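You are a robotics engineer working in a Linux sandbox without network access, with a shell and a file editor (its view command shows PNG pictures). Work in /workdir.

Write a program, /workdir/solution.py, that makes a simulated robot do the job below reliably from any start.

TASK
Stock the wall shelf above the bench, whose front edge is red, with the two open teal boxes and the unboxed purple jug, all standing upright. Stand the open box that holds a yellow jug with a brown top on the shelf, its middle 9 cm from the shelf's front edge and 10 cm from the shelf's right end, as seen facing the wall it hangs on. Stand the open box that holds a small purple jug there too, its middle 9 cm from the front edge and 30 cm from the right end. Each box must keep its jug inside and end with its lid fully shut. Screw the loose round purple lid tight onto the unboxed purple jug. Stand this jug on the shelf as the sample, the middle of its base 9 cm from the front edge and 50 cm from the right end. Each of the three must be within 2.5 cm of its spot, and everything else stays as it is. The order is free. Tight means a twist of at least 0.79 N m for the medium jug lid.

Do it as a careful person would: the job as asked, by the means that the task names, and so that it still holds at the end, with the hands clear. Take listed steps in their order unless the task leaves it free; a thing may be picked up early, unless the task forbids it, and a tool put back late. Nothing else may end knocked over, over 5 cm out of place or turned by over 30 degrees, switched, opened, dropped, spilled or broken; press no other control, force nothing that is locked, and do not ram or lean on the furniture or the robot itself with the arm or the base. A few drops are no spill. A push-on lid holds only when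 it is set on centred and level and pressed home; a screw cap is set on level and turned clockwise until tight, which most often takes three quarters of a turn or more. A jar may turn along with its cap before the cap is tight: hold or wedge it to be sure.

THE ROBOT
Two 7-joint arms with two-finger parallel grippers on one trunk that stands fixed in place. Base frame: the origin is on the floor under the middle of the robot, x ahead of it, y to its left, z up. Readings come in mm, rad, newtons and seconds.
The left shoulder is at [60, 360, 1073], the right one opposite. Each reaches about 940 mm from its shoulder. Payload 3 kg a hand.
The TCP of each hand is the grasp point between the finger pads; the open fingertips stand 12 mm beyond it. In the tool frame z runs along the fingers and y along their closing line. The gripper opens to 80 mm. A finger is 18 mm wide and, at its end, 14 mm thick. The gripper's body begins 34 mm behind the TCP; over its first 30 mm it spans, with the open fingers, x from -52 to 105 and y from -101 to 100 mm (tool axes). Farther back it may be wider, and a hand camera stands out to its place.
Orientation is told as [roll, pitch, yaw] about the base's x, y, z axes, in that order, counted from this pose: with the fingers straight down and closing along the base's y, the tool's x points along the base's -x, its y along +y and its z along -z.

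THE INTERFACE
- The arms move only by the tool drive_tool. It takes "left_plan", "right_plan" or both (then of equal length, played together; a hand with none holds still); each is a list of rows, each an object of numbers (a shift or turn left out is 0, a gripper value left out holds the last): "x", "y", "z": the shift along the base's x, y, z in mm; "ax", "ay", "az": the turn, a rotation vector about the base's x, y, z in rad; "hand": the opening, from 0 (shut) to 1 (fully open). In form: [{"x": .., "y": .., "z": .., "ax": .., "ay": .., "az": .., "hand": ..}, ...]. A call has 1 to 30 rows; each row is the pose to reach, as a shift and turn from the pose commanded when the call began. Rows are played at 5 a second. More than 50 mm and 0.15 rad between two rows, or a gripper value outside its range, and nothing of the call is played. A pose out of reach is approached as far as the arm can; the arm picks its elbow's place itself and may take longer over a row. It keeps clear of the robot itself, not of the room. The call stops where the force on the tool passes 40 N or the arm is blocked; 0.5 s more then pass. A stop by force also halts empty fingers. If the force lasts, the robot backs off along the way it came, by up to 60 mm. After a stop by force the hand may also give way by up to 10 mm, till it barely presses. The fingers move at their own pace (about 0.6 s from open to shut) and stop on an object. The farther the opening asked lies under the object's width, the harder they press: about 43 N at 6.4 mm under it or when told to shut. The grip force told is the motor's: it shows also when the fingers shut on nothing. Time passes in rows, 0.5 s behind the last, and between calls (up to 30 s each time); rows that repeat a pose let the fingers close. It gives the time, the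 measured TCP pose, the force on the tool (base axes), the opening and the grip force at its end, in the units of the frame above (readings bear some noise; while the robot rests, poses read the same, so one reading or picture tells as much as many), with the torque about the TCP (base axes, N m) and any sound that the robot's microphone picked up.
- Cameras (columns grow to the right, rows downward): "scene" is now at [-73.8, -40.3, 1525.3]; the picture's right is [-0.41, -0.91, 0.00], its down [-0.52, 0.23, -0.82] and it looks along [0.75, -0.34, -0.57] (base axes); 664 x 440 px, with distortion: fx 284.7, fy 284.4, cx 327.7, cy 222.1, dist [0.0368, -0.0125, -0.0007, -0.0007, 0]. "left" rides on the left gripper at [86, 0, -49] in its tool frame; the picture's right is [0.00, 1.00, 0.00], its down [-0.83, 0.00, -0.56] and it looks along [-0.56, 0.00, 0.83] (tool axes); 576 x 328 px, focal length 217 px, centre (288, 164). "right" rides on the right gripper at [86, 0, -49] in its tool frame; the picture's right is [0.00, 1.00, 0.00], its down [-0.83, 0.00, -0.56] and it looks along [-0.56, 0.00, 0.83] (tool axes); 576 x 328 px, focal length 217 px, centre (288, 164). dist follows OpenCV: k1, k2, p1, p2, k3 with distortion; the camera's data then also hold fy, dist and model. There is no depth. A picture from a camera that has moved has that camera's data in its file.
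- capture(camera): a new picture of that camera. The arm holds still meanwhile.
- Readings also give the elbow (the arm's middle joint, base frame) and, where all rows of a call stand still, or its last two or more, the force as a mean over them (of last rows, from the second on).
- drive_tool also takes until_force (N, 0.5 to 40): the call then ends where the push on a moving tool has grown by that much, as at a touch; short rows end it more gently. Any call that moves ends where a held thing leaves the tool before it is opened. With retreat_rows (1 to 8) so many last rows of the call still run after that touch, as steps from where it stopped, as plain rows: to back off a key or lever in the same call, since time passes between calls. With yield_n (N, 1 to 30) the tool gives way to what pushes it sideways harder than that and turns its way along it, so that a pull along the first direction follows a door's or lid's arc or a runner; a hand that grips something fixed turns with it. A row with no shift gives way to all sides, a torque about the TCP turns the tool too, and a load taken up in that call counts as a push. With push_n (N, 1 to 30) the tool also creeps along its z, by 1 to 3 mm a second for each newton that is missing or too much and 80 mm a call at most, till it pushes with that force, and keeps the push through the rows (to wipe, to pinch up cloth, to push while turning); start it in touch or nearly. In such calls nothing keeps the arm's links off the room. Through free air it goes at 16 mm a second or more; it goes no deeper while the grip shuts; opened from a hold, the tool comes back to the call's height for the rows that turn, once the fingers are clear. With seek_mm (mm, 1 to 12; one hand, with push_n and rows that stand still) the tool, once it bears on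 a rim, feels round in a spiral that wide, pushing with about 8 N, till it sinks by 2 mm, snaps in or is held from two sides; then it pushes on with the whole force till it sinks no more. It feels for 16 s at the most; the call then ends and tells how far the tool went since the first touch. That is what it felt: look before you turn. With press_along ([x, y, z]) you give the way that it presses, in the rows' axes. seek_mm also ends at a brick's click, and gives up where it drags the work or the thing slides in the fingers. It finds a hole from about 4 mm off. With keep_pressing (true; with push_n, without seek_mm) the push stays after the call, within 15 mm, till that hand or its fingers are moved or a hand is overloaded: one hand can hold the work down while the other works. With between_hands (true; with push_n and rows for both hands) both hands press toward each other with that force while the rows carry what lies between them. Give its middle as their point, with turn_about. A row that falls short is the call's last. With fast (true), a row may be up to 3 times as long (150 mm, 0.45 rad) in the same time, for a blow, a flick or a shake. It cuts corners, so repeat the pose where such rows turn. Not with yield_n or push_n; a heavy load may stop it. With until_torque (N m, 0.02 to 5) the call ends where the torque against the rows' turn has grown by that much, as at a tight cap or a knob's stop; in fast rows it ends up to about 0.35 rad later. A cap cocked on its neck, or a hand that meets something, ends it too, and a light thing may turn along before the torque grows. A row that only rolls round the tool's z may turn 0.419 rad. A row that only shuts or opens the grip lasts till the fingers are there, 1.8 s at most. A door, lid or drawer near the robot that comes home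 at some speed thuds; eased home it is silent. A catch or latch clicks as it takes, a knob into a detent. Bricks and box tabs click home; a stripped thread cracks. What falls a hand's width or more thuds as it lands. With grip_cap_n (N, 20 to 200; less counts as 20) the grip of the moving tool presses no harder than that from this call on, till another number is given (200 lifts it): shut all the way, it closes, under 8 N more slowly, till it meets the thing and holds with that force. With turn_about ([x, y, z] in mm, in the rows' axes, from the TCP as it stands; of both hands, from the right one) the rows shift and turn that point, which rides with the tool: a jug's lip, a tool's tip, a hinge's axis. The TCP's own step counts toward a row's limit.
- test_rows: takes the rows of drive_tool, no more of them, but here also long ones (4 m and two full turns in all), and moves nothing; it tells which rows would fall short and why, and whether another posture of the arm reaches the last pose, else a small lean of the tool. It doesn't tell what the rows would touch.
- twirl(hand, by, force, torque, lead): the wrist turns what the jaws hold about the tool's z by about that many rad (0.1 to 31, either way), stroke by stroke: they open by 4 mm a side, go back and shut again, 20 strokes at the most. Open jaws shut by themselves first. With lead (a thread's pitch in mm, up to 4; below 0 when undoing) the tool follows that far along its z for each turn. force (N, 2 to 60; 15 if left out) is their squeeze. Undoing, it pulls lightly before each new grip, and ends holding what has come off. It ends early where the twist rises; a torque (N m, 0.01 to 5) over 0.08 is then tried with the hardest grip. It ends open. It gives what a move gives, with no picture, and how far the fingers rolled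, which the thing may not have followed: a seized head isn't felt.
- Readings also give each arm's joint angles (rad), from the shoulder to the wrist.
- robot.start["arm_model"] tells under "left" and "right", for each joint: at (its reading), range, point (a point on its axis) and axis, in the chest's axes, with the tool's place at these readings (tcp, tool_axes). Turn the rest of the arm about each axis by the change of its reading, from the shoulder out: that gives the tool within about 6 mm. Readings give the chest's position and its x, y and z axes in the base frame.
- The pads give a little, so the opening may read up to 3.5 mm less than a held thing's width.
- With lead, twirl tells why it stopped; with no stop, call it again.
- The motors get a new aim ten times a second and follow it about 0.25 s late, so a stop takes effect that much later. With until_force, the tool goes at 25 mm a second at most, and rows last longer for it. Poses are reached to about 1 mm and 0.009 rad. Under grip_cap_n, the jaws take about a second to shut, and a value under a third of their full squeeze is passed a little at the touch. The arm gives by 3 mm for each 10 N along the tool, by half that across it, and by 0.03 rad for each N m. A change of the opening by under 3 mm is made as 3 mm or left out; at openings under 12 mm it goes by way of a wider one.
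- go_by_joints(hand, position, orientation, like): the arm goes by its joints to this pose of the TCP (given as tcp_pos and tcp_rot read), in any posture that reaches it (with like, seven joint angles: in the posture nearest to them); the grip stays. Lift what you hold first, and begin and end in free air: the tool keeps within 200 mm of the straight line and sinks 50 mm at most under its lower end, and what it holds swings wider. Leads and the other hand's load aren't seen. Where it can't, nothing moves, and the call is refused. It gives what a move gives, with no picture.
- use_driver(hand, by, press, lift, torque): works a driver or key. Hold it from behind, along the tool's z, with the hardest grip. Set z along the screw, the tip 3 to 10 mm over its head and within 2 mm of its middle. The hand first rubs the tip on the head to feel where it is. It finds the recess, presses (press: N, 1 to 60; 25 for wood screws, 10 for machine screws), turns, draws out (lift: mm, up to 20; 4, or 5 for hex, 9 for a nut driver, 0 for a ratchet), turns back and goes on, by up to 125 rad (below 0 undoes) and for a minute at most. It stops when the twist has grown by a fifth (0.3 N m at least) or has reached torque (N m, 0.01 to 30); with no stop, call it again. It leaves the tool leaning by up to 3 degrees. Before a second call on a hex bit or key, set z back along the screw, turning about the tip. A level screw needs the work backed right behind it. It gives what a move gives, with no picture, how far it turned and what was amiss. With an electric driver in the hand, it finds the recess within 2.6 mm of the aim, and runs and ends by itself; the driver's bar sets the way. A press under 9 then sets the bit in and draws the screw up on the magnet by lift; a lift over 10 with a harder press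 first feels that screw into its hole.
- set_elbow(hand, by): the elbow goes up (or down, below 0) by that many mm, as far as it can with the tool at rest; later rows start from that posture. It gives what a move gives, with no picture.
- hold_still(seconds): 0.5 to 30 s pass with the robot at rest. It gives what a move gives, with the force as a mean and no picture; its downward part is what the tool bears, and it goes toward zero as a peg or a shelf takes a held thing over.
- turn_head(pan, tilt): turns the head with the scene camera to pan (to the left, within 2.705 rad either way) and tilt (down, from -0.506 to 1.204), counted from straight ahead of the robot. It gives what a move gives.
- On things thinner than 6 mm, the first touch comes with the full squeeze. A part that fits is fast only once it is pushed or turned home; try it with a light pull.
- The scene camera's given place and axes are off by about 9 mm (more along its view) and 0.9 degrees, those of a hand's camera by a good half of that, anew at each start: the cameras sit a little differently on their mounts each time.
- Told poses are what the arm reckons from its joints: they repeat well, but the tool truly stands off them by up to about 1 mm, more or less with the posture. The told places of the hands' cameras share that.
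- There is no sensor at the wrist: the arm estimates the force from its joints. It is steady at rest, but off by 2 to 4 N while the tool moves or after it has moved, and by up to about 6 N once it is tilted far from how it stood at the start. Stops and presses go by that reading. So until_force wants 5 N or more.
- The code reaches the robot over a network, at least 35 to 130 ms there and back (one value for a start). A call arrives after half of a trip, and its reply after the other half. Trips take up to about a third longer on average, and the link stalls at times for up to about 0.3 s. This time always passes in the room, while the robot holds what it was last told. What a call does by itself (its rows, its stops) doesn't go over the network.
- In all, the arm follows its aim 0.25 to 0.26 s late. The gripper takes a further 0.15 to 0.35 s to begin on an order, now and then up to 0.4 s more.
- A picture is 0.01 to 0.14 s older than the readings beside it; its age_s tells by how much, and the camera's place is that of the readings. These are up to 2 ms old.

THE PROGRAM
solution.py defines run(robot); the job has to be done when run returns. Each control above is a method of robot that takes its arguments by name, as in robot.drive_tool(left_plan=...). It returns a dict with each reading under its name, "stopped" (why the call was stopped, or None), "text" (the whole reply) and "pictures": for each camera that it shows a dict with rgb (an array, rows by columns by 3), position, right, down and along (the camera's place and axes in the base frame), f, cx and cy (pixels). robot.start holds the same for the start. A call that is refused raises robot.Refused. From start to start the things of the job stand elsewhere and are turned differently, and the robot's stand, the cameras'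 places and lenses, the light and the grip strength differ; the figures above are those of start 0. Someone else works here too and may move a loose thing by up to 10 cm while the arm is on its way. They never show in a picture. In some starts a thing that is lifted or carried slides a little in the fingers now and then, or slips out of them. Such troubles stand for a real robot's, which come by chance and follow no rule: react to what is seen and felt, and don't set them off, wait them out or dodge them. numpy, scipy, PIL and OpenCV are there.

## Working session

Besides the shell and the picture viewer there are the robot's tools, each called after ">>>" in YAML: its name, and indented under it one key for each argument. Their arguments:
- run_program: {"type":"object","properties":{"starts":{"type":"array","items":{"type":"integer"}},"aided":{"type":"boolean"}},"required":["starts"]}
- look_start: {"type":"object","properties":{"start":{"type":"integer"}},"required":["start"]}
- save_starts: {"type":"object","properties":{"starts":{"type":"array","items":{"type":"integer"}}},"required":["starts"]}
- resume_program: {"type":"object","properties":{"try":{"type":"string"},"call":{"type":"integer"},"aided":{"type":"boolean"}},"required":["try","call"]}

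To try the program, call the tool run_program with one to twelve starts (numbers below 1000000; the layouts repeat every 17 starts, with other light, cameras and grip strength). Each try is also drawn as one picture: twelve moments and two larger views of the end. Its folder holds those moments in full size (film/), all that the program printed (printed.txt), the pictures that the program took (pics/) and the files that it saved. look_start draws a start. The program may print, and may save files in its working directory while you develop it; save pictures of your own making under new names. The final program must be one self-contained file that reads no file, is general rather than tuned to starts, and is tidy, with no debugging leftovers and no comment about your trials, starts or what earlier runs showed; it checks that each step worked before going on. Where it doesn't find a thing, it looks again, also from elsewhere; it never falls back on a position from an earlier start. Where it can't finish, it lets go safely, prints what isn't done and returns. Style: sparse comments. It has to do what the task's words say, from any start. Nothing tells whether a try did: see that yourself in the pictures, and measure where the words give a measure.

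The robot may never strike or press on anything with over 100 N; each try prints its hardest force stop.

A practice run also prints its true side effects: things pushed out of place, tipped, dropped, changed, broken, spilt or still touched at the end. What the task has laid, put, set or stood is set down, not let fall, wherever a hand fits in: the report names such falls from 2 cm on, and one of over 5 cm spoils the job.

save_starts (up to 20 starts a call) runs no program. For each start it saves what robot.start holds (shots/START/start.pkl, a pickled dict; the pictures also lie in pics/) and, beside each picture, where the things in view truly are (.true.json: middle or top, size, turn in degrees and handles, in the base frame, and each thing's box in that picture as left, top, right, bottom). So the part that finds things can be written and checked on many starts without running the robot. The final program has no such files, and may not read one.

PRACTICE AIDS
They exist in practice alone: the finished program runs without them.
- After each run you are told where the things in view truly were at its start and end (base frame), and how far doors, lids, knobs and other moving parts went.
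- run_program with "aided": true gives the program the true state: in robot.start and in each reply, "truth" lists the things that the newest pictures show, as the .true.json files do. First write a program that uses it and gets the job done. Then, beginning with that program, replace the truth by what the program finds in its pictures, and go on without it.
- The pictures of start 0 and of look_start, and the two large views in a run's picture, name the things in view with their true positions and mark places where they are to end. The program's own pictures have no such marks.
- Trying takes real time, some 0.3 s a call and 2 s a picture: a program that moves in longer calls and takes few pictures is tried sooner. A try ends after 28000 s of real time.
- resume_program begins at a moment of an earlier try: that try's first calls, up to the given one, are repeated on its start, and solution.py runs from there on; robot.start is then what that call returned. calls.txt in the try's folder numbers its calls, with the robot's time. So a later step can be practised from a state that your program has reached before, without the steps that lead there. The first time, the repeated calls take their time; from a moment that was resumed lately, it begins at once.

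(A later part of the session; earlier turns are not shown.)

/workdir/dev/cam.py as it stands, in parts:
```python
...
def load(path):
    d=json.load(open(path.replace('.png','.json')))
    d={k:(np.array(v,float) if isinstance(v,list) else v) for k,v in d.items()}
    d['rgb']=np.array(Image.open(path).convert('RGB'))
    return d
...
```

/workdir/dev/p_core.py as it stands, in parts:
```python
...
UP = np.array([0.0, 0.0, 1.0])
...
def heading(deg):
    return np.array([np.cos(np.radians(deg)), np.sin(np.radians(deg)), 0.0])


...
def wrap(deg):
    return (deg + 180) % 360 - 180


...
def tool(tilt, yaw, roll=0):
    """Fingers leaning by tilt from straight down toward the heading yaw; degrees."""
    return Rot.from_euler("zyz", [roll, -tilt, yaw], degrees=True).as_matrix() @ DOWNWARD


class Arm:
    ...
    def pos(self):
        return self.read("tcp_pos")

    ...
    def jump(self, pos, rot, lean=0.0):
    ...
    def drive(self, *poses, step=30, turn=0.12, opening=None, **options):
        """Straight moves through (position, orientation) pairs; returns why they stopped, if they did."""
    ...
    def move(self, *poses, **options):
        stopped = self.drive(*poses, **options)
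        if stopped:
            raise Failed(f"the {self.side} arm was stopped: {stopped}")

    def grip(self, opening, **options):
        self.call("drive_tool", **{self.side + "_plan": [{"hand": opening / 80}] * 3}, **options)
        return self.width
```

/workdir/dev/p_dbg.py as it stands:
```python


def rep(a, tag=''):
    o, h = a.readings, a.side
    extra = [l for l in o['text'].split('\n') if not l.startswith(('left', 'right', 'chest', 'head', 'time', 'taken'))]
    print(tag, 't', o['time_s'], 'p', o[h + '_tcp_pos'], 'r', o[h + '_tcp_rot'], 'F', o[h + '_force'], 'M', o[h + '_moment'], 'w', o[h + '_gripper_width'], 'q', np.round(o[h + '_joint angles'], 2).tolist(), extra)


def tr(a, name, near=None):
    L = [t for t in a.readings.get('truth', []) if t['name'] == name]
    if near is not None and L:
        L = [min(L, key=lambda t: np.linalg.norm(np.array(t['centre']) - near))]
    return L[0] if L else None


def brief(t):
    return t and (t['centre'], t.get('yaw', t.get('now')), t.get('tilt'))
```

```bash
cd /workdir; cat dev/e5.py; cat dev/cam.py; cat dev/fake.py; cat dev/kin.py
```

```text
def run(robot):
    import json
    rd=dict(robot.start); R=Arm(robot,'right',rd); L=Arm(robot,'left',rd)
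    log=[]; seen={}
    oc=Arm.call
    def call(self,name,**k):
        o=oc(self,name,**k)
        ex=[l for l in o['text'].split('\n') if not l.startswith(('left','right','chest','head','time','taken'))]
        if ex and 'as much as was asked' not in ex[-1]: print('   !',rd['time_s'],name,ex)
        return o
    Arm.call=call
    def look(tag,c='right'):
        R.call('capture',camera=c); log.append((tag,c,rd['truth'],rd['right_tcp_pos'],rd['right_tcp_rot'])); json.dump(log,open('truth.json','w'))
    def jug():
        t=tr(R,'medium vacuum jug'); J=np.array(t['centre'])-16*heading(t['yaw']); J[2]=t['foot_top_z'][0]; return J,t['yaw']
    def cap(): return np.array(tr(R,'medium jug lid')['centre'])+UP*8
    Y=tr(R,'display shelf')['top'][1]+20; by=Y+335
    L.jump(np.array([330,380,1250.]),tool(0,-10))
    R.jump(np.array([400,by-20,1300.]),tool(0,0)); look('over'); look('over','scene')
    J,a=jug(); R.jump(np.array([420,by+190,1070.]),tool(0,20)); look('cal'); C=cap(); print('start',J,a,C)
    for k,(t,y,r,d) in enumerate([(0,20,0,120),(0,110,0,80),(0,200,0,120),(30,20,180,130)]):
        G=tool(t,y,r); R.jump(C-G[:,2]*(d+100),G); look('cal'); print('cap',cap()); C=cap()
    R.jump(np.array([330,Y+250,1350.]),tool(30,-60)); look('shelf')
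    R.jump(np.array([520,Y+230,1380.]),tool(10,-70)); look('shelf')
    R.jump(J+UP*290,tool(0,45)); look('jug'); J,a=jug(); print('jug',J,a)
    R.move((J+UP*225,tool(0,a+225))); look('jug2'); J,a=jug(); print('jug',J,a)
    R.move((J+UP*200,None)); R.move((J+UP*171,None),until_force=8); R.grip(0); print('neck',R.width,rd['right_finger_force'],brief(tr(R,'medium vacuum jug')))
    W=np.array([620,by+215,820.])
    R.move((J+UP*183,None),(W+UP*183,tool(0,-25)),step=15); look('jugheld'); print('held',R.width,brief(tr(R,'medium vacuum jug')))
    R.drive((W+UP*165,None),until_force=7); R.grip(80)
    R.move((W+UP*260,None)); look('jug'); print(jug())
    R.jump(C+UP*240,tool(0,60)); look('cap'); C=cap(); print('cap',C)
    R.move((C+UP*45,None)); look('cap2'); C=cap(); print('cap',C)
    R.move((C+UP*25,None)); R.move((C-UP*2,None),until_force=8); R.grip(0); print('cap',R.width,cap())
    R.move((C+UP*250,None)); look('capheld'); print('held',R.width,cap()-R.pos)
    R.jump(W+UP*270,tool(0,200)); look('mouth'); print('held',R.width,cap()-R.pos)
    J,a=jug(); h=heading(a); G=tool(52,a+180); p=J+75*h+UP*97
    L.jump(p+h*60+UP*120,G,0.3); L.move((p+h*50,G),opening=40)
    L.move((p,G),until_force=8); L.grip(0)
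    look('mouth'); J,a=jug(); print(J,a,L.width,cap()-R.pos)
    R.move((J+UP*205,tool(0,200))); R.move((J+UP*205,tool(0,200)))
    R.drive((J+UP*170,None),until_force=6); print('touch',R.pos-J,cap()-J)
    rel=lambda:(tr(R,'medium jug lid')['yaw']-jug()[1])%360
    r0=rel()
    def regrip(G,dz=3):
        R.grip(80); R.move((R.pos+UP*60,None)); R.jump(R.pos,G); look('capon'); C=cap()
        R.move((C+UP*22,G)); R.move((C-UP*dz,G),until_force=8); R.grip(0)
    for s in range(4):
        st=R.drive(*[(R.pos,spin(-60*k)@R.rot) for k in (1,2,3)],turn=.11,push_n=8,until_torque=0.45); print('stroke',(r0-rel())%360,cap()-jug()[0],st and st[:80])
        if st: break
        regrip(tool(0,200))
    regrip(tool(0,a+20))
    R.call('drive_tool',right_plan=[{}]*4,push_n=15); m0=rd['right_moment'][2]; ms=[]
    for k in range(20):
        R.call('drive_tool',right_plan=[{'az':-.02},{'az':-.04},{'az':-.04},{'az':-.04}]); ms.append((round(rd['right_moment'][2],2),(r0-rel())%360))
        if rd['right_moment'][2]>1.2: break
    print('tight',m0,ms,rd['right_force'],rd['right_finger_force'])
    R.grip(80); R.move((R.pos+UP*70,None))
    L.grip(40); L.move((p+h*60,G),(p+h*80+UP*150,G)); L.jump(np.array([330,380,1250.]),tool(0,-10))
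    G=tool(50,-20,180); C=cap()
    R.jump(C-G[:,2]*70+UP*20,G); look('capon'); C=cap(); off=-UP*4-heading(-20)*3
    R.move((C+off-G[:,2]*50,G)); R.move((C+off,G),until_force=8); R.grip(0); print('carry',R.width,brief(tr(R,'medium vacuum jug')))
    R.move((R.pos+UP*40,None),step=12); look('jugheld2'); print(R.width,brief(tr(R,'medium vacuum jug')),cap()-R.pos)
    G=tool(50,-35,180); off=-UP*4-heading(-35)*3; S=np.array([775,Y,1200+179.])+off
    R.move((R.pos+UP*250,None),(np.array([700,Y+220,1420.]),G),step=25); look('jugheld2'); print(R.width,brief(tr(R,'medium vacuum jug')),cap()-R.pos)
    R.move((S+UP*40,G),(S+UP*15,G),step=20); rep(R,'over')
    R.drive((S-UP*15,G),until_force=7); R.grip(80); R.move((R.pos-G[:,2]*60+UP*10,G)); look('jugdone'); print('JUG',jug(),brief(tr(R,'medium vacuum jug')))
    R.move((np.array([560,Y+200,1430.]),G))
    for bx,X,tilt in ((680,575,11.5),(420,375,5)):
        R.jump(np.array([bx-30,by,1200.]),tool(0,0)); look('box')
        def box(near):
            t=tr(R,'small jug box',near); return np.array(t['centre'])+UP*96.5,wrap(t['yaw']+180)
        B,b=box([bx,by,916]); print('box',B,b)
        G=tool(tilt,b); R.move((B+heading(b+90)*51+heading(b)*8+UP*90,G),opening=32); look('box2'); B,b=box(B); print('box',B,b)
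        G=tool(tilt,b); p=B+heading(b+90)*51+heading(b)*8
        R.move((p+UP*20,G)); R.move((p-UP*20,G),until_force=8); R.grip(0); look('boxheld'); print('grip',R.width,box(B))
        R.move((R.pos+UP*40,None),step=12); look('boxheld'); print(R.width,box(R.pos)[0]-R.pos,rd['right_force'])
        G=tool(tilt,0); S=np.array([X+8,Y+51,1373.])
        R.move((np.array([R.pos[0],max(R.pos[1],Y+330),1300.]),None),(np.array([X+8,Y+310,1413.]),G),step=25); look('boxheld'); print(R.width,box(R.pos)[0]-R.pos,rd['right_force'])
        R.move((S+UP*40,G),(S+UP*12,G),step=20)
        R.move((S+UP*12-[0,56,0],G),until_force=10); rep(R,'wall'); print(brief(tr(R,'small jug box lid',R.pos)))
        R.move((S+UP*12,G),step=15); R.drive((S-UP*15,G),until_force=6); R.grip(32); R.move((S+UP*45,G),(S+[-60,70,70],G))
        G=tool(78,-28,-90); H=np.array([X,Y-52.5,1393])
        R.jump(H+[-73.5-110,110,100],G); look('boxup'); B,b=box(H); lid=tr(R,'small jug box lid',H)['now']; print('BOX',B,b,lid)
        H=B-heading(b+90)*52.5
        def at(a,r,n,ov):
            a=np.radians(a); return H+heading(b)*(ov-73.5)+heading(b+90)*(r*np.cos(a)-n*np.sin(a))+UP*(r*np.sin(a)+n*np.cos(a))
        p=at(lid,68,26,0)
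        R.move((p-heading(b)*60+heading(b+90)*40,G),(p-heading(b)*25,G)); R.move((p,G),until_force=8); look('hook')
        R.move(*[(at(a,70,18,min(8,(lid-a)/8)),G) for a in np.linspace(lid-8,12,9)],step=10); print(brief(tr(R,'small jug box lid',H)),box(H))
        R.drive((at(0,72,5,8),G),until_force=7); rep(R,'press'); print(R.pos-H,brief(tr(R,'small jug box lid',H)),box(H))
        R.move((R.pos+UP*30,G),(H+[-73.5-110,110,100],G)); look('boxdone'); print('DONE',brief(tr(R,'small jug box lid',H)),box(H))
        R.jump(np.array([380,Y+260,1400.]),tool(10,0))
    look('end','scene')
import json,numpy as np,cv2
from PIL import Image
def load(path):
    d=json.load(open(path.replace('.png','.json')))
    d={k:(np.array(v,float) if isinstance(v,list) else v) for k,v in d.items()}
    d['rgb']=np.array(Image.open(path).convert('RGB'))
    return d
def ray(c,u,v):
    x=(u-c['cx'])/c['f']; y=(v-c['cy'])/c.get('fy',c['f'])
    if 'dist' in c:
        x,y=cv2.undistortPoints(np.array([[[x,y]]],float),np.eye(3),c['dist'])[0,0]
    return c['right']*x+c['down']*y+c['along']
def hit(c,u,v,ax,val):
    r=ray(c,u,v); return c['position']+r*(val-c['position'][ax])/r[ax]
def tri(obs):
    A=np.zeros((3,3)); b=np.zeros(3)
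    for c,u,v in obs:
        r=ray(c,u,v); r/=np.linalg.norm(r); P=np.eye(3)-np.outer(r,r); A+=P; b+=P@c['position']
    return np.linalg.solve(A,b)
import pickle
from p_core import *
import kin
class Fake:
    start=pickle.load(open('/workdir/shots/0/start.pkl','rb'))
F=Fake(); AR=Arm(F,'right',dict(F.start)); AL=Arm(F,'left',dict(F.start))
np.set_printoptions(precision=2,suppress=True,linewidth=200)
def summ(out,obs,h='right',thr=80):
    m={}
    for q,e in out:
        for n,v in kin.clear(h,q,obs).items(): m[n]=np.minimum(m.get(n,[999,999]),v)
    Q=np.array([q for q,e in out]); L=kin.lim(h)
    return 'err %.0f'%max(e for q,e in out),'end',Q[-1],'marg %.2f'%np.minimum(Q-L[:,0],L[:,1]-Q).min(),{n:v.round().astype(int).tolist() for n,v in m.items() if v.min()<thr}
import numpy as np, pickle
from scipy.spatial.transform import Rotation as Rot
from scipy.optimize import least_squares
from base import rpy, to_rpy, unit, frame
M=pickle.load(open('/workdir/shots/0/start.pkl','rb'))['arm_model']
CH=np.array([0,0,1073.])
def chain(h,q):
    m=M[h]; R=np.eye(3); t=np.zeros(3); P=[];A=[]
    for i in range(7):
        a=unit(m['axis'][i]); p=np.array(m['point'][i])
        P.append(R@p+t+CH); A.append(R@a)
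        Q=Rot.from_rotvec(a*(q[i]-m['at'][i])).as_matrix()
        t=R@(p-Q@p)+t; R=R@Q
    return np.array(P),np.array(A),R@np.array(m['tcp'])+t+CH,R@np.array(m['tool_axes']).T
def lim(h): return np.array(M[h]['range'])
def track(h,q,p,R,n=30):
    q=np.array(q,float); L=lim(h)
    for k in range(n):
        P,A,t,T=chain(h,q)
        e=np.r_[(p-t)/300,Rot.from_matrix(R@T.T).as_rotvec()]
        if np.linalg.norm(e)<1e-4: break
        J=np.vstack([np.cross(A,t-P).T/300,A.T])
        dq=J.T@np.linalg.solve(J@J.T+1e-4*np.eye(6),e)
        dq*=min(1,0.2/np.abs(dq).max())
        q=np.clip(q+dq,L[:,0]+.03,L[:,1]-.03)
    return q,np.linalg.norm(e)*300
def follow(h,q,poses):
    out=[]
    _,_,p,R=chain(h,q)
    for g,G in poses:
        g=np.array(g,float); rv=Rot.from_matrix(G@R.T).as_rotvec()
        n=int(max(1,np.linalg.norm(g-p)/30,np.linalg.norm(rv)/.1))
        for i in range(1,n+1):
            q,e=track(h,q,p+(g-p)*i/n,Rot.from_rotvec(rv*i/n).as_matrix()@R); out.append((q,e))
        p,R=g,G
    return out
def grid(x,y,z,d=12):
    g=[np.linspace(a,b,max(2,int((b-a)/d)+2)) for a,b in (x,y,z)]
    G=np.stack(np.meshgrid(*g,indexing='ij'),-1).reshape(-1,3)
    on=np.zeros(len(G),bool)
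    for k,(a,b) in enumerate((x,y,z)): on|=(G[:,k]==a)|(G[:,k]==b)
    return G[on]
HAND=np.vstack([grid((-24,24),(-101,101),(-60,-34)),grid((-32,32),(-101,101),(-110,-60)),grid((-52,-24),(-18,18),(-90,-50)),grid((70,106),(-20,20),(-75,-36)),grid((30,80),(-10,10),(-100,-65))])
def spheres(h,q):
    P,A,t,T=chain(h,q); S=[]
    def cap(a,b,r,n=4):
        for s in np.linspace(0,1,n): S.append([*(a+(b-a)*s),r])
    cap(P[1]-A[1]*65,P[1]+A[1]*65,65); cap(P[1],P[2],62,7); cap(P[3]-A[3]*58,P[3]+A[3]*58,60)
    f=P[4]-A[4]*384*np.sign(A[4]@(P[4]-P[3])); cap(f,f+(P[4]-f)*.45,62,5)
    side=-A[5] if h=='right' else A[5]
    side=A[5]*np.sign(1)
    cap(f+(P[4]-f)*.5+side*50,P[4]+side*85,45,5); cap(P[4]+side*30,P[4]-side*5,55,2)
    cap(P[6]-T[:,2]*140,P[6]-T[:,2]*30,48,5)
    return np.array(S),HAND@T.T+t
def boxd(pts,lo,hi):
    d=np.maximum(np.array(lo)-pts,pts-np.array(hi))
    return np.linalg.norm(np.maximum(d,0),axis=1)+np.minimum(d.max(1),0)
def clear(h,q,obs):
    S,H=spheres(h,q); r={}
    for n,(lo,hi) in obs.items():
        r[n]=(min((boxd(S[:,:3],lo,hi)-S[:,3])),boxd(H,lo,hi).min())
    return r
def room(Y,b1=False,b2=False,jug=False):
    o={'wall':([-900,Y-500,0],[2000,Y-130,3000]),'shelf':([275,Y-130,1175],[1115,Y+90,1200]),'lip':([275,Y+88,1172],[1115,Y+95,1220]),'bench':([260,Y-130,780],[1500,Y+685,820])}
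    if b1:o['b1']=([301,Y-53,1200],[449,Y+53,1394])
    if b2:o['b2']=([501,Y-53,1200],[649,Y+53,1394])
    if jug:o['jug']=([692,Y-51,1200],[826,Y+51,1380])
    return o
def tool(tilt,yaw,roll=0):
    return Rot.from_euler('zyz',np.radians([roll,-tilt,yaw])).as_matrix()@np.diag([-1.,1,-1])
```

```bash
cd /workdir; ls runs/008_start0 runs/008_start0/pics | head -100; cat runs/008_start0/printed.txt | cut -c1-300; python3 - <<'E'
import json
L=json.load(open('runs/008_start0/truth.json'))
for i,(tag,c,tr,p,r) in enumerate(L):
    print(i,tag,c,p,[(t['name'],t['centre'],t.get('yaw')) for t in tr if t['name'] in('medium vacuum jug','small jug box')])
E
```

```text
runs/008_start0:
calls.txt
film
film.png
pics
printed.txt
solution.py
truth.json

runs/008_start0/pics:
000_left.json
000_left.png
000_right.json
000_right.png
000_scene.json
000_scene.png
003_right.json
003_right.png
004_scene.json
004_scene.png
006_right.json
006_right.png
008_right.json
008_right.png
011_right.json
011_right.png
013_right.json
013_right.png
015_right.json
015_right.png
018_right.json
018_right.png
020_right.json
020_right.png
023_right.json
023_right.png
025_right.json
025_right.png
031_right.json
031_right.png
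036_right.json
036_right.png
038_right.json
038_right.png
041_right.json
041_right.png
047_right.json
047_right.png
049_right.json
049_right.png
056_right.json
056_right.png
066_right.json
066_right.png
076_right.json
076_right.png
086_right.json
086_right.png
096_right.json
096_right.png
104_right.json
104_right.png
139_right.json
139_right.png
145_right.json
145_right.png
148_right.json
148_right.png
153_right.json
153_right.png
157_right.json
157_right.png
159_right.json
159_right.png
163_right.json
163_right.png
165_right.json
165_right.png
168_right.json
168_right.png
start [628. -34. 820.] -180.0 [420.   0. 836.]
cap [420.   0. 836.]
cap [420.   0. 836.]
cap [420.   0. 836.]
cap [420.   0. 836.]
jug [628. -34. 820.] -180.0
jug [628. -34. 820.] -180.0
neck 62.3 42.7 ([613.0, -35.0, 907.0], -180.0, 0)
held 62.3 ([616.0, 30.0, 921.0], 110.0, 0)
(array([621.47232229,  14.96491807, 820.        ]), 110.0)
cap [420.   0. 836.]
cap [420.   0. 836.]
cap 70.1 [421.  -1. 836.]
held 70.1 [0.4 0.2 1.9]
held 70.1 [ 0.5 -0.1  1.9]
[589.47232229 -72.03508193 820.        ] 110.0 0.0 [1.  0.  1.8]
touch [  0.22767771   0.33508193 180.5       ] [5.27677707e-01 3.50819326e-02 1.83000000e+02]
stroke 178.0 [ 5.57280900e-02 -7.83095739e-01  1.80000000e+02] None
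stroke 333.0 [-5.00905055e-02 -1.19261574e-01  1.79000000e+02] None
stroke 334.0 [  0.32754459   1.08764967 179.        ] None
stroke 334.0 [-3.27544588e-01 -8.76496741e-02  1.79000000e+02] None
tight 0.09 [(0.29, 335.0), (0.33, 335.0), (0.13, 335.0), (0.27, 335.0), (0.19, 335.0), (0.22, 335.0), (0.26, 335.0), (0.25, 335.0), (0.2, 335.0), (0.09, 335.0), (0.24, 335.0), (0.21, 335.0), (0.15, 335.0), (0.26, 335.0), (0.24, 335.0), (0.27, 335.0), (0.23, 335.0), (0.21, 336.0), (0.14, 336.0), (0.2
carry 70.0 ([602.0, -65.0, 907.0], 40.0, 0)
69.8 ([602.0, -65.0, 947.0], 40.0, 0) [ 1.4 -0.8  3.5]
69.8 ([717.0, -310.0, 1332.0], 25.0, 1) [ 1.9 -1.5  4.3]
over t 205.7 p [772.2, -533.6, 1390.6] r [0.0, 0.867, 2.534] F [0.6, 0.6, -2.5] M [-0.15, 0.07, -0.07] w 69.8 q [0.19, 0.22, -0.44, 1.32, -0.29, 0.83, -2.63] []
JUG (array([ 774.49907541, -535.76189219, 1200.        ]), 25.0) ([789.0, -529.0, 1287.0], 25.0, 0)
box [ 678.  -205.  1012.5] 3.0
box [ 678.  -205.  1012.5] 3.0
grip 2.8 (array([ 678. , -205. , 1012.5]), 3.0)
2.8 [ -5.3 -51.5  20.1] [2.9, -0.7, -4.6]
2.8 [ -8.6 -51.2  20.6] [4.3, -1.9, -5.0]
wall t 237.1 p [583.6, -540.4, 1384.4] r [-0.003, -0.203, 0.0] F [3.1, 0.1, -4.3] M [0.02, 0.2, 0.02] w 2.8 q [-0.04, -0.01, -0.32, 1.31, 0.06, 1.65, -0.34] []
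([576.0, -656.0, 1457.0], 104.1, None)
Traceback (most recent call last):
  File "solution.py", line 251, in run
    R.jump(H+[-73.5-110,110,100],G); look('boxup'); B,b=box(H); lid=tr(R,'small jug box lid',H)['now']; print('BOX',B,b,lid)
    ~~~~~~^^^^^^^^^^^^^^^^^^^^^^^^^
  File "solution.py", line 116, in jump
    reply = self.call("go_by_joints", hand=self.side, position=list(map(float, pos)),
  File "solution.py", line 174, in call
    o=oc(self,name,**k)
  File "solution.py", line 69, in call
    reply = getattr(self.robot, name)(**args)
Refused: it found no way there; nothing moved
0 over right [399.9, -219.7, 1299.7] [('small jug box', [680.0, -200.0, 916.0], 180.0), ('small jug box', [420.0, -200.0, 916.0], 180.0), ('medium vacuum jug', [612.0, -34.0, 907.0], -180.0)]
1 over scene [399.9, -219.7, 1299.7] [('small jug box', [680.0, -200.0, 916.0], 180.0), ('small jug box', [420.0, -200.0, 916.0], 180.0), ('medium vacuum jug', [612.0, -34.0, 907.0], -180.0)]
2 cal right [420.4, -10.1, 1069.6] [('small jug box', [680.0, -200.0, 916.0], 180.0), ('small jug box', [420.0, -200.0, 916.0], 180.0), ('medium vacuum jug', [612.0, -34.0, 907.0], -180.0)]
3 cal right [420.1, -0.1, 1055.7] [('small jug box', [680.0, -200.0, 916.0], 180.0), ('small jug box', [420.0, -200.0, 916.0], 180.0), ('medium vacuum jug', [612.0, -34.0, 907.0], -180.0)]
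4 cal right [419.8, -0.2, 1016.1] [('small jug box', [680.0, -200.0, 916.0], 180.0), ('small jug box', [420.0, -200.0, 916.0], 180.0), ('medium vacuum jug', [612.0, -34.0, 907.0], -180.0)]
5 cal right [420.0, 0.1, 1055.9] [('small jug box', [680.0, -200.0, 916.0], 180.0), ('small jug box', [420.0, -200.0, 916.0], 180.0), ('medium vacuum jug', [612.0, -34.0, 907.0], -180.0)]
6 cal right [312.1, -39.5, 1035.1] [('small jug box', [680.0, -200.0, 916.0], 180.0), ('small jug box', [420.0, -200.0, 916.0], 180.0), ('medium vacuum jug', [612.0, -34.0, 907.0], -180.0)]
7 shelf right [330.1, -285.6, 1349.7] [('small jug box', [680.0, -200.0, 916.0], 180.0), ('small jug box', [420.0, -200.0, 916.0], 180.0), ('medium vacuum jug', [612.0, -34.0, 907.0], -180.0)]
8 shelf right [520.4, -304.8, 1379.4] [('small jug box', [680.0, -200.0, 916.0], 180.0), ('small jug box', [420.0, -200.0, 916.0], 180.0), ('medium vacuum jug', [612.0, -34.0, 907.0], -180.0)]
9 jug right [627.9, -33.3, 1109.8] [('small jug box', [680.0, -200.0, 916.0], 180.0), ('small jug box', [420.0, -200.0, 916.0], 180.0), ('medium vacuum jug', [612.0, -34.0, 907.0], -180.0)]
10 jug2 right [627.8, -34.6, 1045.2] [('small jug box', [680.0, -200.0, 916.0], 180.0), ('small jug box', [420.0, -200.0, 916.0], 180.0), ('medium vacuum jug', [612.0, -34.0, 907.0], -180.0)]
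11 jugheld right [620.3, 14.9, 1003.5] [('small jug box', [680.0, -200.0, 916.0], 180.0), ('small jug box', [420.0, -200.0, 916.0], 180.0), ('medium vacuum jug', [616.0, 30.0, 921.0], 110.0)]
12 jug right [620.2, 15.2, 1080.5] [('small jug box', [680.0, -200.0, 916.0], 180.0), ('small jug box', [420.0, -200.0, 916.0], 180.0), ('medium vacuum jug', [616.0, 30.0, 907.0], 110.0)]
13 cap right [419.3, -0.2, 1076.2] [('small jug box', [680.0, -200.0, 916.0], 180.0), ('small jug box', [420.0, -200.0, 916.0], 180.0), ('medium vacuum jug', [616.0, 30.0, 907.0], 110.0)]
14 cap2 right [420.9, -0.4, 881.0] [('small jug box', [680.0, -200.0, 916.0], 180.0), ('small jug box', [420.0, -200.0, 916.0], 180.0), ('medium vacuum jug', [616.0, 30.0, 907.0], 110.0)]
15 capheld right [419.6, -0.2, 1086.1] [('small jug box', [680.0, -200.0, 916.0], 180.0), ('small jug box', [420.0, -200.0, 916.0], 180.0), ('medium vacuum jug', [616.0, 30.0, 907.0], 110.0)]
16 mouth right [619.5, 15.1, 1090.1] [('small jug box', [680.0, -200.0, 916.0], 180.0), ('small jug box', [420.0, -200.0, 916.0], 180.0), ('medium vacuum jug', [616.0, 30.0, 907.0], 110.0)]
17 mouth right [620.0, 15.0, 1090.2] [('small jug box', [680.0, -200.0, 916.0], 180.0), ('small jug box', [420.0, -200.0, 916.0], 180.0), ('medium vacuum jug', [584.0, -57.0, 907.0], 110.0)]
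18 capon right [589.9, -71.1, 1054.9] [('small jug box', [680.0, -200.0, 916.0], 180.0), ('small jug box', [420.0, -200.0, 916.0], 180.0), ('medium vacuum jug', [586.0, -56.0, 907.0], 107.0)]
19 capon right [590.4, -72.7, 1052.0] [('small jug box', [680.0, -200.0, 916.0], 180.0), ('small jug box', [420.0, -200.0, 916.0], 180.0), ('medium vacuum jug', [594.0, -58.0, 907.0], 83.0)]
20 capon right [591.3, -74.6, 1051.1] [('small jug box', [678.0, -205.0, 916.0], -177.0), ('small jug box', [420.0, -200.0, 916.0], 180.0), ('medium vacuum jug', [590.0, -91.0, 907.0], -96.0)]
21 capon right [591.4, -74.5, 1053.1] [('small jug box', [678.0, -205.0, 916.0], -177.0), ('small jug box', [420.0, -200.0, 916.0], 180.0), ('medium vacuum jug', [595.0, -58.0, 907.0], 84.0)]
22 capon right [593.2, -76.0, 1056.3] [('small jug box', [678.0, -205.0, 916.0], -177.0), ('small jug box', [420.0, -200.0, 916.0], 180.0), ('medium vacuum jug', [595.0, -59.0, 907.0], 84.0)]
23 capon right [539.5, -56.3, 1064.3] [('small jug box', [678.0, -205.0, 916.0], -177.0), ('small jug box', [420.0, -200.0, 916.0], 180.0), ('medium vacuum jug', [602.0, -65.0, 907.0], 40.0)]
24 jugheld2 right [587.6, -74.2, 1034.5] [('small jug box', [678.0, -205.0, 916.0], -177.0), ('small jug box', [420.0, -200.0, 916.0], 180.0), ('medium vacuum jug', [602.0, -65.0, 947.0], 40.0)]
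25 jugheld2 right [700.1, -314.5, 1419.7] [('small jug box', [678.0, -205.0, 916.0], -177.0), ('small jug box', [420.0, -200.0, 916.0], 180.0), ('medium vacuum jug', [717.0, -310.0, 1332.0], 25.0)]
26 jugdone right [734.7, -506.4, 1423.1] [('small jug box', [678.0, -205.0, 916.0], -177.0), ('small jug box', [420.0, -200.0, 916.0], 180.0), ('medium vacuum jug', [789.0, -529.0, 1287.0], 25.0)]
27 box right [650.6, -200.2, 1199.8] [('small jug box', [678.0, -205.0, 916.0], -177.0), ('small jug box', [420.0, -200.0, 916.0], 180.0), ('medium vacuum jug', [789.0, -529.0, 1287.0], 25.0)]
28 box2 right [682.7, -153.4, 1102.7] [('small jug box', [678.0, -205.0, 916.0], -177.0), ('small jug box', [420.0, -200.0, 916.0], 180.0), ('medium vacuum jug', [789.0, -529.0, 1287.0], 25.0)]
29 boxheld right [683.3, -153.1, 992.4] [('small jug box', [678.0, -205.0, 916.0], -177.0), ('small jug box', [420.0, -200.0, 916.0], 180.0), ('medium vacuum jug', [789.0, -529.0, 1287.0], 25.0)]
30 boxheld right [683.3, -153.5, 1032.4] [('small jug box', [678.0, -205.0, 956.0], -177.0), ('small jug box', [420.0, -200.0, 916.0], 180.0), ('medium vacuum jug', [789.0, -529.0, 1287.0], 25.0)]
31 boxheld right [582.6, -224.8, 1413.9] [('small jug box', [574.0, -276.0, 1338.0], 180.0), ('small jug box', [420.0, -200.0, 916.0], 180.0), ('medium vacuum jug', [789.0, -529.0, 1287.0], 25.0)]
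```

View /workdir/runs/008_start0/film.png

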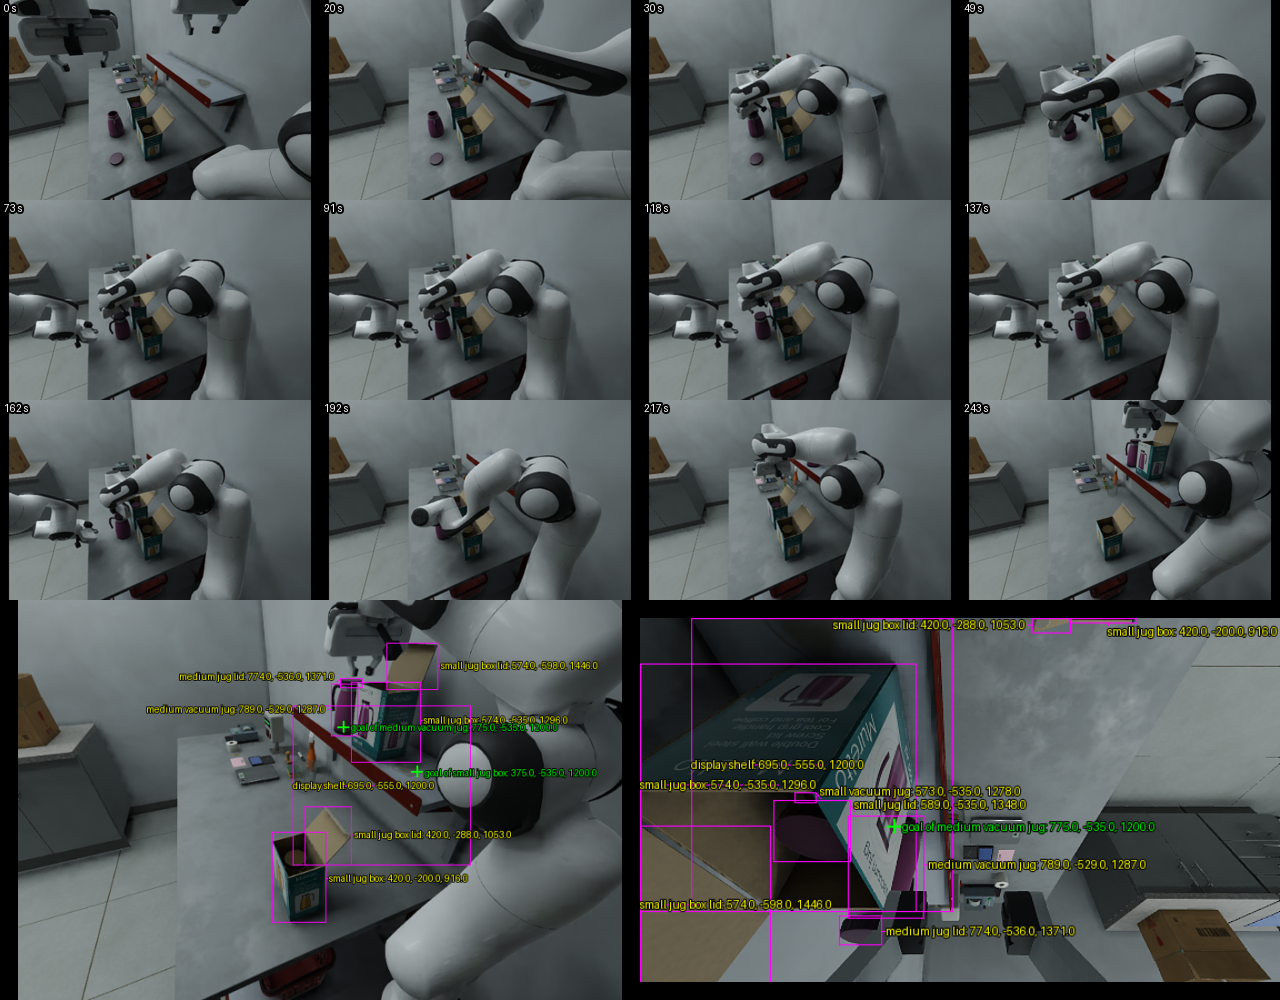

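```bash
cd /workdir; cat dev/s2.py; cat dev/sheet.py; tail -30 runs/008_start0/calls.txt | cut -c1-200
```

```text
from s1 import *
import itertools
def wrist_dist(p,R):
    j=p-R[:,2]*207-np.array([60,-360,1073]); a=j@R[:,2]; return np.hypot(a,np.sqrt(j@j-a*a)-88)
def ev(tilt,yaw,roll,r,ov,angs=(104,90,70,50,30,15,0)):
    R=tool(tilt,yaw,roll); H=np.array([575,-685-52.5,1393]); ms=[]
    for a in angs:
        rr=r if a>60 else min(r,r-(60-a)/3)
        try: p=contact(R,H,a,rr,ov)
        except ValueError: return None
        _,L=lid_d(FING@R.T+p,H,a)
        depth=np.minimum(L[:,0]+73.5,105-L[:,1]).max()
        if a==angs[0]: p=p+[0,-8,0]
        h=HAND@R.T+p
        w=p-R[:,2]*np.array([[130],[240]])
        ms.append([lid_d(h,H,a)[0].min(),boxd(h,H+[-73.5,0,-193],H+[73.5,105,0]).min(),min(h[:,1].min(),(FING@R.T+p)[:,1].min(),w[:,1].min()-55)+815,depth,(705-wrist_dist(p,R))])
    return np.min(ms,0)
if __name__=='__main__':
  res=[]
  for tilt,yaw,roll,r,ov in itertools.product((25,35,45,55,65,75),(-10,-25,-40,-55,-70,-85),(30,15,0,-15,-30,-45,-60,-75,-90,-105,-120,165,180,195),(75,85,95),(8,18,40)):
    if wrist_dist(np.array([510,-775,1480]),tool(tilt,yaw,roll))>705: continue
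    m=ev(tilt,yaw,roll,r,ov,(104,))
    if m is None or m.min()<5: continue
    m=ev(tilt,yaw,roll,r,ov)
    if m is not None: res.append((m.min(),tilt,yaw,roll,r,ov,m.round()))
  res.sort(key=lambda t:-t[0])
  for t in res[:25]: print(*t[1:])
import sys,glob
from PIL import Image, ImageDraw
out=sys.argv[1]; cols=int(sys.argv[2]); sc=float(sys.argv[3]); fs=sys.argv[4:]
ims=[Image.open(f).convert('RGB') for f in fs]
ims=[i.resize((int(i.width*sc),int(i.height*sc)),Image.LANCZOS) for i in ims]
w=max(i.width for i in ims); h=max(i.height for i in ims)
W=Image.new('RGB',(w*cols,h*((len(ims)+cols-1)//cols)))
for k,i in enumerate(ims):
    ImageDraw.Draw(i).text((3,3),'/'.join(fs[k].split('/')[-3::2]),fill=(255,255,0))
    W.paste(i,(w*(k%cols),h*(k//cols)))
W.save(out)
119 194.2 s drive_tool
120 195.8 s drive_tool
121 197.2 s drive_tool
122 197.2 s capture
123 202.2 s drive_tool
124 202.2 s capture
125 205.7 s drive_tool
126 207.4 s drive_tool
127 208.9 s drive_tool
128 210.1 s drive_tool
129 210.2 s capture
130 212.5 s drive_tool
131 216.5 s go_by_joints
132 216.6 s capture
133 218.4 s drive_tool
134 218.5 s capture
135 219.8 s drive_tool
136 222.0 s drive_tool
137 223.5 s drive_tool
138 223.6 s capture
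139 224.9 s drive_tool
140 225.0 s capture
141 229.9 s drive_tool
142 230.0 s capture
143 234.3 s drive_tool
144 237.1 s drive_tool
145 238.5 s drive_tool
146 240.0 s drive_tool
147 241.3 s drive_tool
148 243.1 s drive_tool
```

```bash
cd /workdir; cat > dev/e6.py <<'E'


def run(robot):
    import json
    rd=dict(robot.start); 
    print([k for k in rd])
    R=Arm(robot,'right',rd); L=Arm(robot,'left',rd)
    log=[]; seen={}
    oc=Arm.call
    def call(self,name,**k):
        o=oc(self,name,**k)
        ex=[l for l in o['text'].split('\n') if not l.startswith(('left','right','chest','head','time','taken'))]
        if ex and 'as much as was asked' not in ex[-1]: print('   !',rd['time_s'],name,ex)
        return o
    Arm.call=call
    def look(tag,c='right'):
        R.call('capture',camera=c); log.append((tag,c,rd['truth'],rd['right_tcp_pos'],rd['right_tcp_rot'])); json.dump(log,open('truth.json','w'))
    Y=-535; by=Y+335
    def box(near):
        t=tr(R,'small jug box',near); return np.array(t['centre'])+UP*96.5,wrap(t['yaw']+180)
    for bx,X,tilt in ((680,575,11.5),(420,375,5)):
      if bx==420:
        R.jump(np.array([bx-30,by,1200.]),tool(0,0)); look('box')
        B,b=box([bx,by,916]); print('box',B,b)
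        G=tool(tilt,b); R.move((B+heading(b+90)*51+heading(b)*8+UP*90,G),opening=32); look('box2'); B,b=box(B); print('box',B,b)
        G=tool(tilt,b); p=B+heading(b+90)*51+heading(b)*8
        R.move((p+UP*20,G)); R.move((p-UP*20,G),until_force=8); R.grip(0); look('boxheld'); print('grip',R.width,box(B))
        R.move((R.pos+UP*40,None),step=12); look('boxheld'); print(R.width,box(R.pos)[0]-R.pos,rd['right_force'])
        G=tool(tilt,0); S=np.array([X+8,Y+51,1373.])
        R.move((np.array([R.pos[0],max(R.pos[1],Y+330),1300.]),None),(np.array([X+8,Y+310,1413.]),G),step=25); look('boxheld'); print(R.width,box(R.pos)[0]-R.pos,rd['right_force'])
        R.move((S+UP*40,G),(S+UP*12,G),step=20)
        R.move((S+UP*12-[0,56,0],G),until_force=10); rep(R,'wall'); print(brief(tr(R,'small jug box lid',R.pos)))
        R.move((S+UP*12,G),step=15); R.drive((S-UP*15,G),until_force=6); R.grip(32); R.move((S+UP*45,G),(S+[-60,70,70],G))
      if 1:
        G=tool(78,-28,-90); H=np.array([X,Y-52.5,1393])
        R.move((H+[-73.5-110,200,130],G),(H+[-73.5-110,110,100],G),opening=0); rep(R,'side'); look('boxup'); B,b=box(H); lid=tr(R,'small jug box lid',H)['now']; print('BOX',B,b,lid)
        H=B-heading(b+90)*52.5
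        def at(a,r,n,ov):
            a=np.radians(a); return H+heading(b)*(ov-73.5)+heading(b+90)*(r*np.cos(a)-n*np.sin(a))+UP*(r*np.sin(a)+n*np.cos(a))
        p=at(lid,68,26,0)
        R.move((p-heading(b)*60+heading(b+90)*40,G),(p-heading(b)*25,G)); R.move((p,G),until_force=8); look('hook'); rep(R,'hook')
        R.move(*[(at(a,70,18,min(8,(lid-a)/8)),G) for a in np.linspace(lid-8,12,9)],step=10); look('sweep'); print(brief(tr(R,'small jug box lid',H)),box(H))
        R.drive((at(0,72,5,8),G),until_force=7); rep(R,'press'); print(R.pos-H,brief(tr(R,'small jug box lid',H)),box(H))
        R.move((R.pos+UP*30,G),(H+[-73.5-110,110,100],G)); look('boxdone'); print('DONE',brief(tr(R,'small jug box lid',H)),box(H))
        R.move((np.array([380,Y+260,1480.]),tool(10,0)))
    look('end','scene')
E
cat dev/p_core.py dev/p_dbg.py dev/e6.py > solution.py
```

```text
(no output)
```

>>> resume_program:
  try: "008_start0"
  call: 148
  aided: true

```text
start 0: the program crashed; ended at 294 s after 30 calls; force stops 0; side effects: none; picture: runs/009_start0/film.png
truly, at the start (base frame, mm): small jug box middle [680.0, -200.0, 916.0], turned 180.0 degrees; display shelf top [695.0, -555.0, 1200.0], turned 90.0 degrees; small jug box lid middle [680.0, -288.0, 1053.0], turned to 133.7 degrees (shut 0.0, open 170.0); small jug box middle [420.0, -200.0, 916.0], turned 180.0 degrees; small jug box lid middle [420.0, -288.0, 1053.0], turned to 133.7 degrees (shut 0.0, open 170.0); medium vacuum jug middle [612.0, -34.0, 907.0], turned -180.0 degrees
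truly, at the end (base frame, mm): small jug box middle [573.0, -534.0, 1296.0], turned 180.0 degrees; display shelf top [695.0, -555.0, 1200.0], turned 90.0 degrees; small jug box lid middle [573.0, -533.0, 1391.0], turned to -0.0 degrees (shut 0.0, open 170.0); small jug box middle [375.0, -534.0, 1296.0], turned -180.0 degrees; small jug box lid middle [375.0, -597.0, 1446.0], turned to 103.1 degrees (shut 0.0, open 170.0); medium vacuum jug middle [789.0, -529.0, 1287.0], turned 25.0 degrees; small jug lid middle [390.0, -534.0, 1348.0], turned -180.0 degrees; small vacuum jug middle [374.0, -534.0, 1278.0], turned -180.0 degrees; small jug lid middle [589.0, -535.0, 1348.0], turned 180.0 degrees; small vacuum jug middle [573.0, -535.0, 1278.0], turned 180.0 degrees
truly, parts that move: small jug box lid turns from 0 (shut) to 170 (open) degrees: 133.7 at the start, 133.7 to 133.7 on the way, 133.7 at the end; small jug box lid turns from 0 (shut) to 170 (open) degrees: 133.7 at the start, 133.3 to 133.7 on the way, 133.3 at the end; shopping basket right handle turns from 90 (shut) to -12 (open) degrees: 90 at the start, 90 to 90 on the way, 90 at the end; small jug box lid turns from 0 (shut) to 170 (open) degrees: 129.5 at the start, 129.5 to 129.5 on the way, 129.5 at the end; small jug box lid turns from 0 (shut) to 170 (open) degrees: 129.2 at the start, 129.2 to 129.2 on the way, 129.2 at the end; small jug box lid turns from 0 (shut) to 170 (open) degrees: 129.2 at the start, 129.1 to 129.2 on the way, 129.1 at the end; small jug box lid turns from 0 (shut) to 170 (open) degrees: 128.9 at the start, 128.9 to 128.9 on the way, 128.9 at the end; small jug box lid turns from 0 (shut) to 170 (open) degrees: 128.9 at the start, 128.9 to 128.9 on the way, 128.9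 at the end
 'right_joint angles', 'right_elbow', "right joints allow a turn about the tool's z of", 'chest position', 'chest axes', 'head pan, tilt', 'truth', 'pictures', 'arm_model']
side t 248.2 p [390.9, -477.2, 1492.7] r [1.365, -0.005, -2.056] F [-0.3, 0.4, 3.9] M [-0.03, 0.14, -0.06] w 0.0 q [-0.64, -1.07, 0.19, 2.44, 0.24, 0.4, 1.5] []
BOX [ 574.  -535.  1392.5] 0.0 103.5
hook t 251.8 p [500.7, -628.9, 1452.2] r [1.363, 0.004, -2.064] F [1.1, 1.0, 3.7] M [-0.09, 0.25, -0.26] w 0.0 q [-0.51, -0.56, 0.0, 2.27, 0.26, 0.07, 1.31] []
([574.0, -535.0, 1403.0], 12.6, None) (array([ 574. , -535. , 1392.5]), 0.0)
press t 258.1 p [508.0, -517.9, 1407.8] r [1.366, -0.005, -2.058] F [0.5, 0.1, 5.2] M [-0.16, 0.02, -0.24] w 0.0 q [-0.69, -0.73, 0.33, 2.48, 0.26, 0.0, 1.52] ['heard: thud', "stopped in row 1 (right hand): the force on the tool changed by as much as was asked; the commanded pose now lies on the row's line, as far along as the tool got"]
[-66.   69.6  15.3] ([573.0, -533.0, 1391.0], -0.0, None) (array([ 573. , -534. , 1392.5]), 0.0)
DONE ([573.0, -533.0, 1391.0], -0.0, None) (array([ 573. , -534. , 1392.5]), 0.0)
box [ 420.  -200.  1012.5] 0.0
box [ 420.  -200.  1012.5] 0.0
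grip 2.8 (array([ 420. , -200. , 1012.5]), 0.0)
2.8 [ -8.8 -50.2  20.4] [4.5, -1.7, -5.1]
2.8 [ -8.5 -51.   21.3] [2.7, -1.4, -2.4]
wall t 284.7 p [382.6, -540.5, 1384.9] r [0.0, -0.091, 0.009] F [3.2, 0.1, -1.8] M [0.11, 0.29, 0.04] w 2.8 q [0.33, -0.61, -0.5, 1.75, -0.28, 1.84, -0.2] []
([374.0, -656.0, 1458.0], 103.5, None)
   ! 294.2 drive_tool ['the right forearm leant on something, up to 18 N', 'stops so far: 1', 'stopped in row 15 (right hand): the arm was blocked; the commanded pose is now the measured one']
Traceback (most recent call last):
  File "solution.py", line 201, in run
    R.move((H+[-73.5-110,200,130],G),(H+[-73.5-110,110,100],G),opening=0); rep(R,'side'); look('boxup'); B,b=box(H); lid=tr(R,'small jug box lid',H)['now']; print('BOX',B,b,lid)
    ~~~~~~^^^^^^^^^^^^^^^^^^^^^^^^^^^^^^^^^^^^^^^^^^^^^^^^^^^^^^^^^^^^^^^
  File "solution.py", line 144, in move
    raise Failed(f"the {self.side} arm was stopped: {stopped}")
<run_path>.Failed: the right arm was stopped: stopped in row 15 (right hand): the arm was blocked; the commanded pose is now the measured one
```

View /workdir/runs/009_start0/film.png

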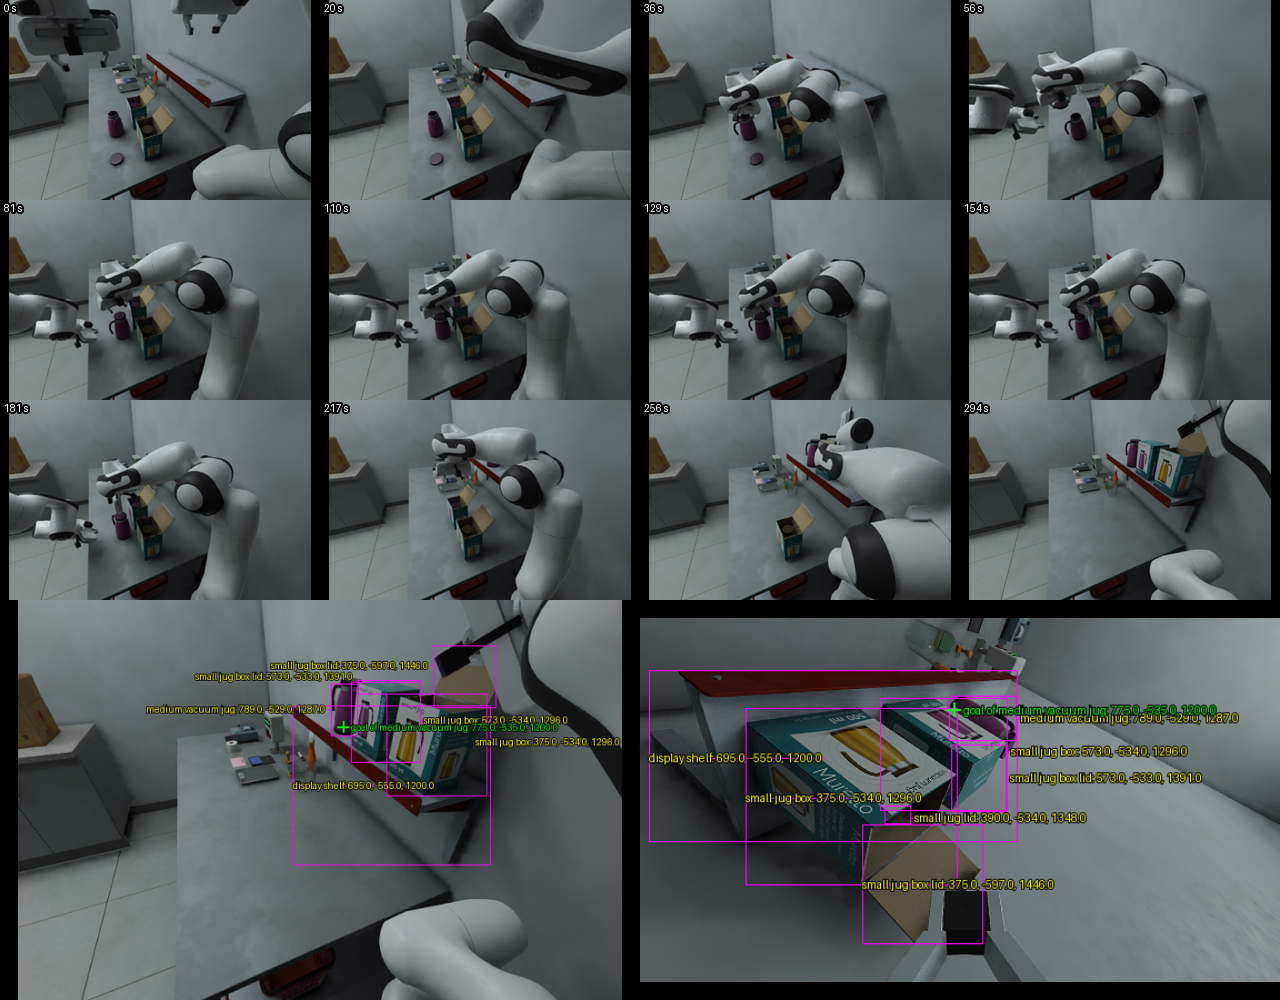

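```bash
cd /workdir; cat dev/s1.py; ls runs/009_start0/pics | grep png; python3 dev/sheet.py /tmp/a.png 2 1 $(ls runs/009_start0/pics/*right.png | sed -n 2,5p)
```

```text
from kin import *
np.set_printoptions(precision=2,suppress=True,linewidth=200)
q0=M['right']['at']
FING=np.vstack([grid((-9,9),(-14,14),(-10,12),4),grid((-10,10),(-24,24),(-34,-22),5),grid((-9,9),(-19,19),(-22,-10),5)])
def lid_d(pts,H,a):
    a=np.radians(a); d=np.array([0,np.cos(a),np.sin(a)]); n=np.array([0,-np.sin(a),np.cos(a)])
    L=np.column_stack([(pts-H)[:,0],(pts-H)@d,(pts-H)@n])
    return np.minimum(boxd(L,[-73.5,0,-3],[73.5,105,0]),boxd(L,[-70,98,-20],[70,102,0])),L
def contact(R,H,a,r,ov):
    ar=np.radians(a); d=np.array([0,np.cos(ar),np.sin(ar)]); n=np.array([0,-np.sin(ar),np.cos(ar)])
    p=H+[-73.5+ov,0,0]+r*d
    _,L=lid_d(FING@R.T+p,H,a)
    m=(L[:,0]>-73.5)&(L[:,1]<105)
    return p-n*L[m,2].min()
if __name__=='__main__':
  for tilt in (45,55,65):
    for yaw in (-25,-35,-45):
      for roll in (-60,-75,-90,-105):
       for r,ov in ((80,15),):
        R=tool(tilt,yaw,roll); H=np.array([375,-535-52.5,1393]); ms=[]
        for a in (115,105,90,70,50,30,15,0):
            p=contact(R,H,a,r,ov)
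            if a==115: p=p+[0,-10,-4]
            h=HAND@R.T+p
            ms.append([lid_d(h,H,a)[0].min(),boxd(h,[301.5,-587.5,1200],[448.5,-482.5,1393]).min(),min(h[:,1].min(),(FING@R.T+p)[:,1].min())+665])
        print(tilt,yaw,roll,np.min(ms,0).round(),end=' | ')
      print()
179_right.png
182_right.png
185_right.png
188_right.png
191_right.png
193_right.png
198_right.png
200_right.png
202_right.png
```

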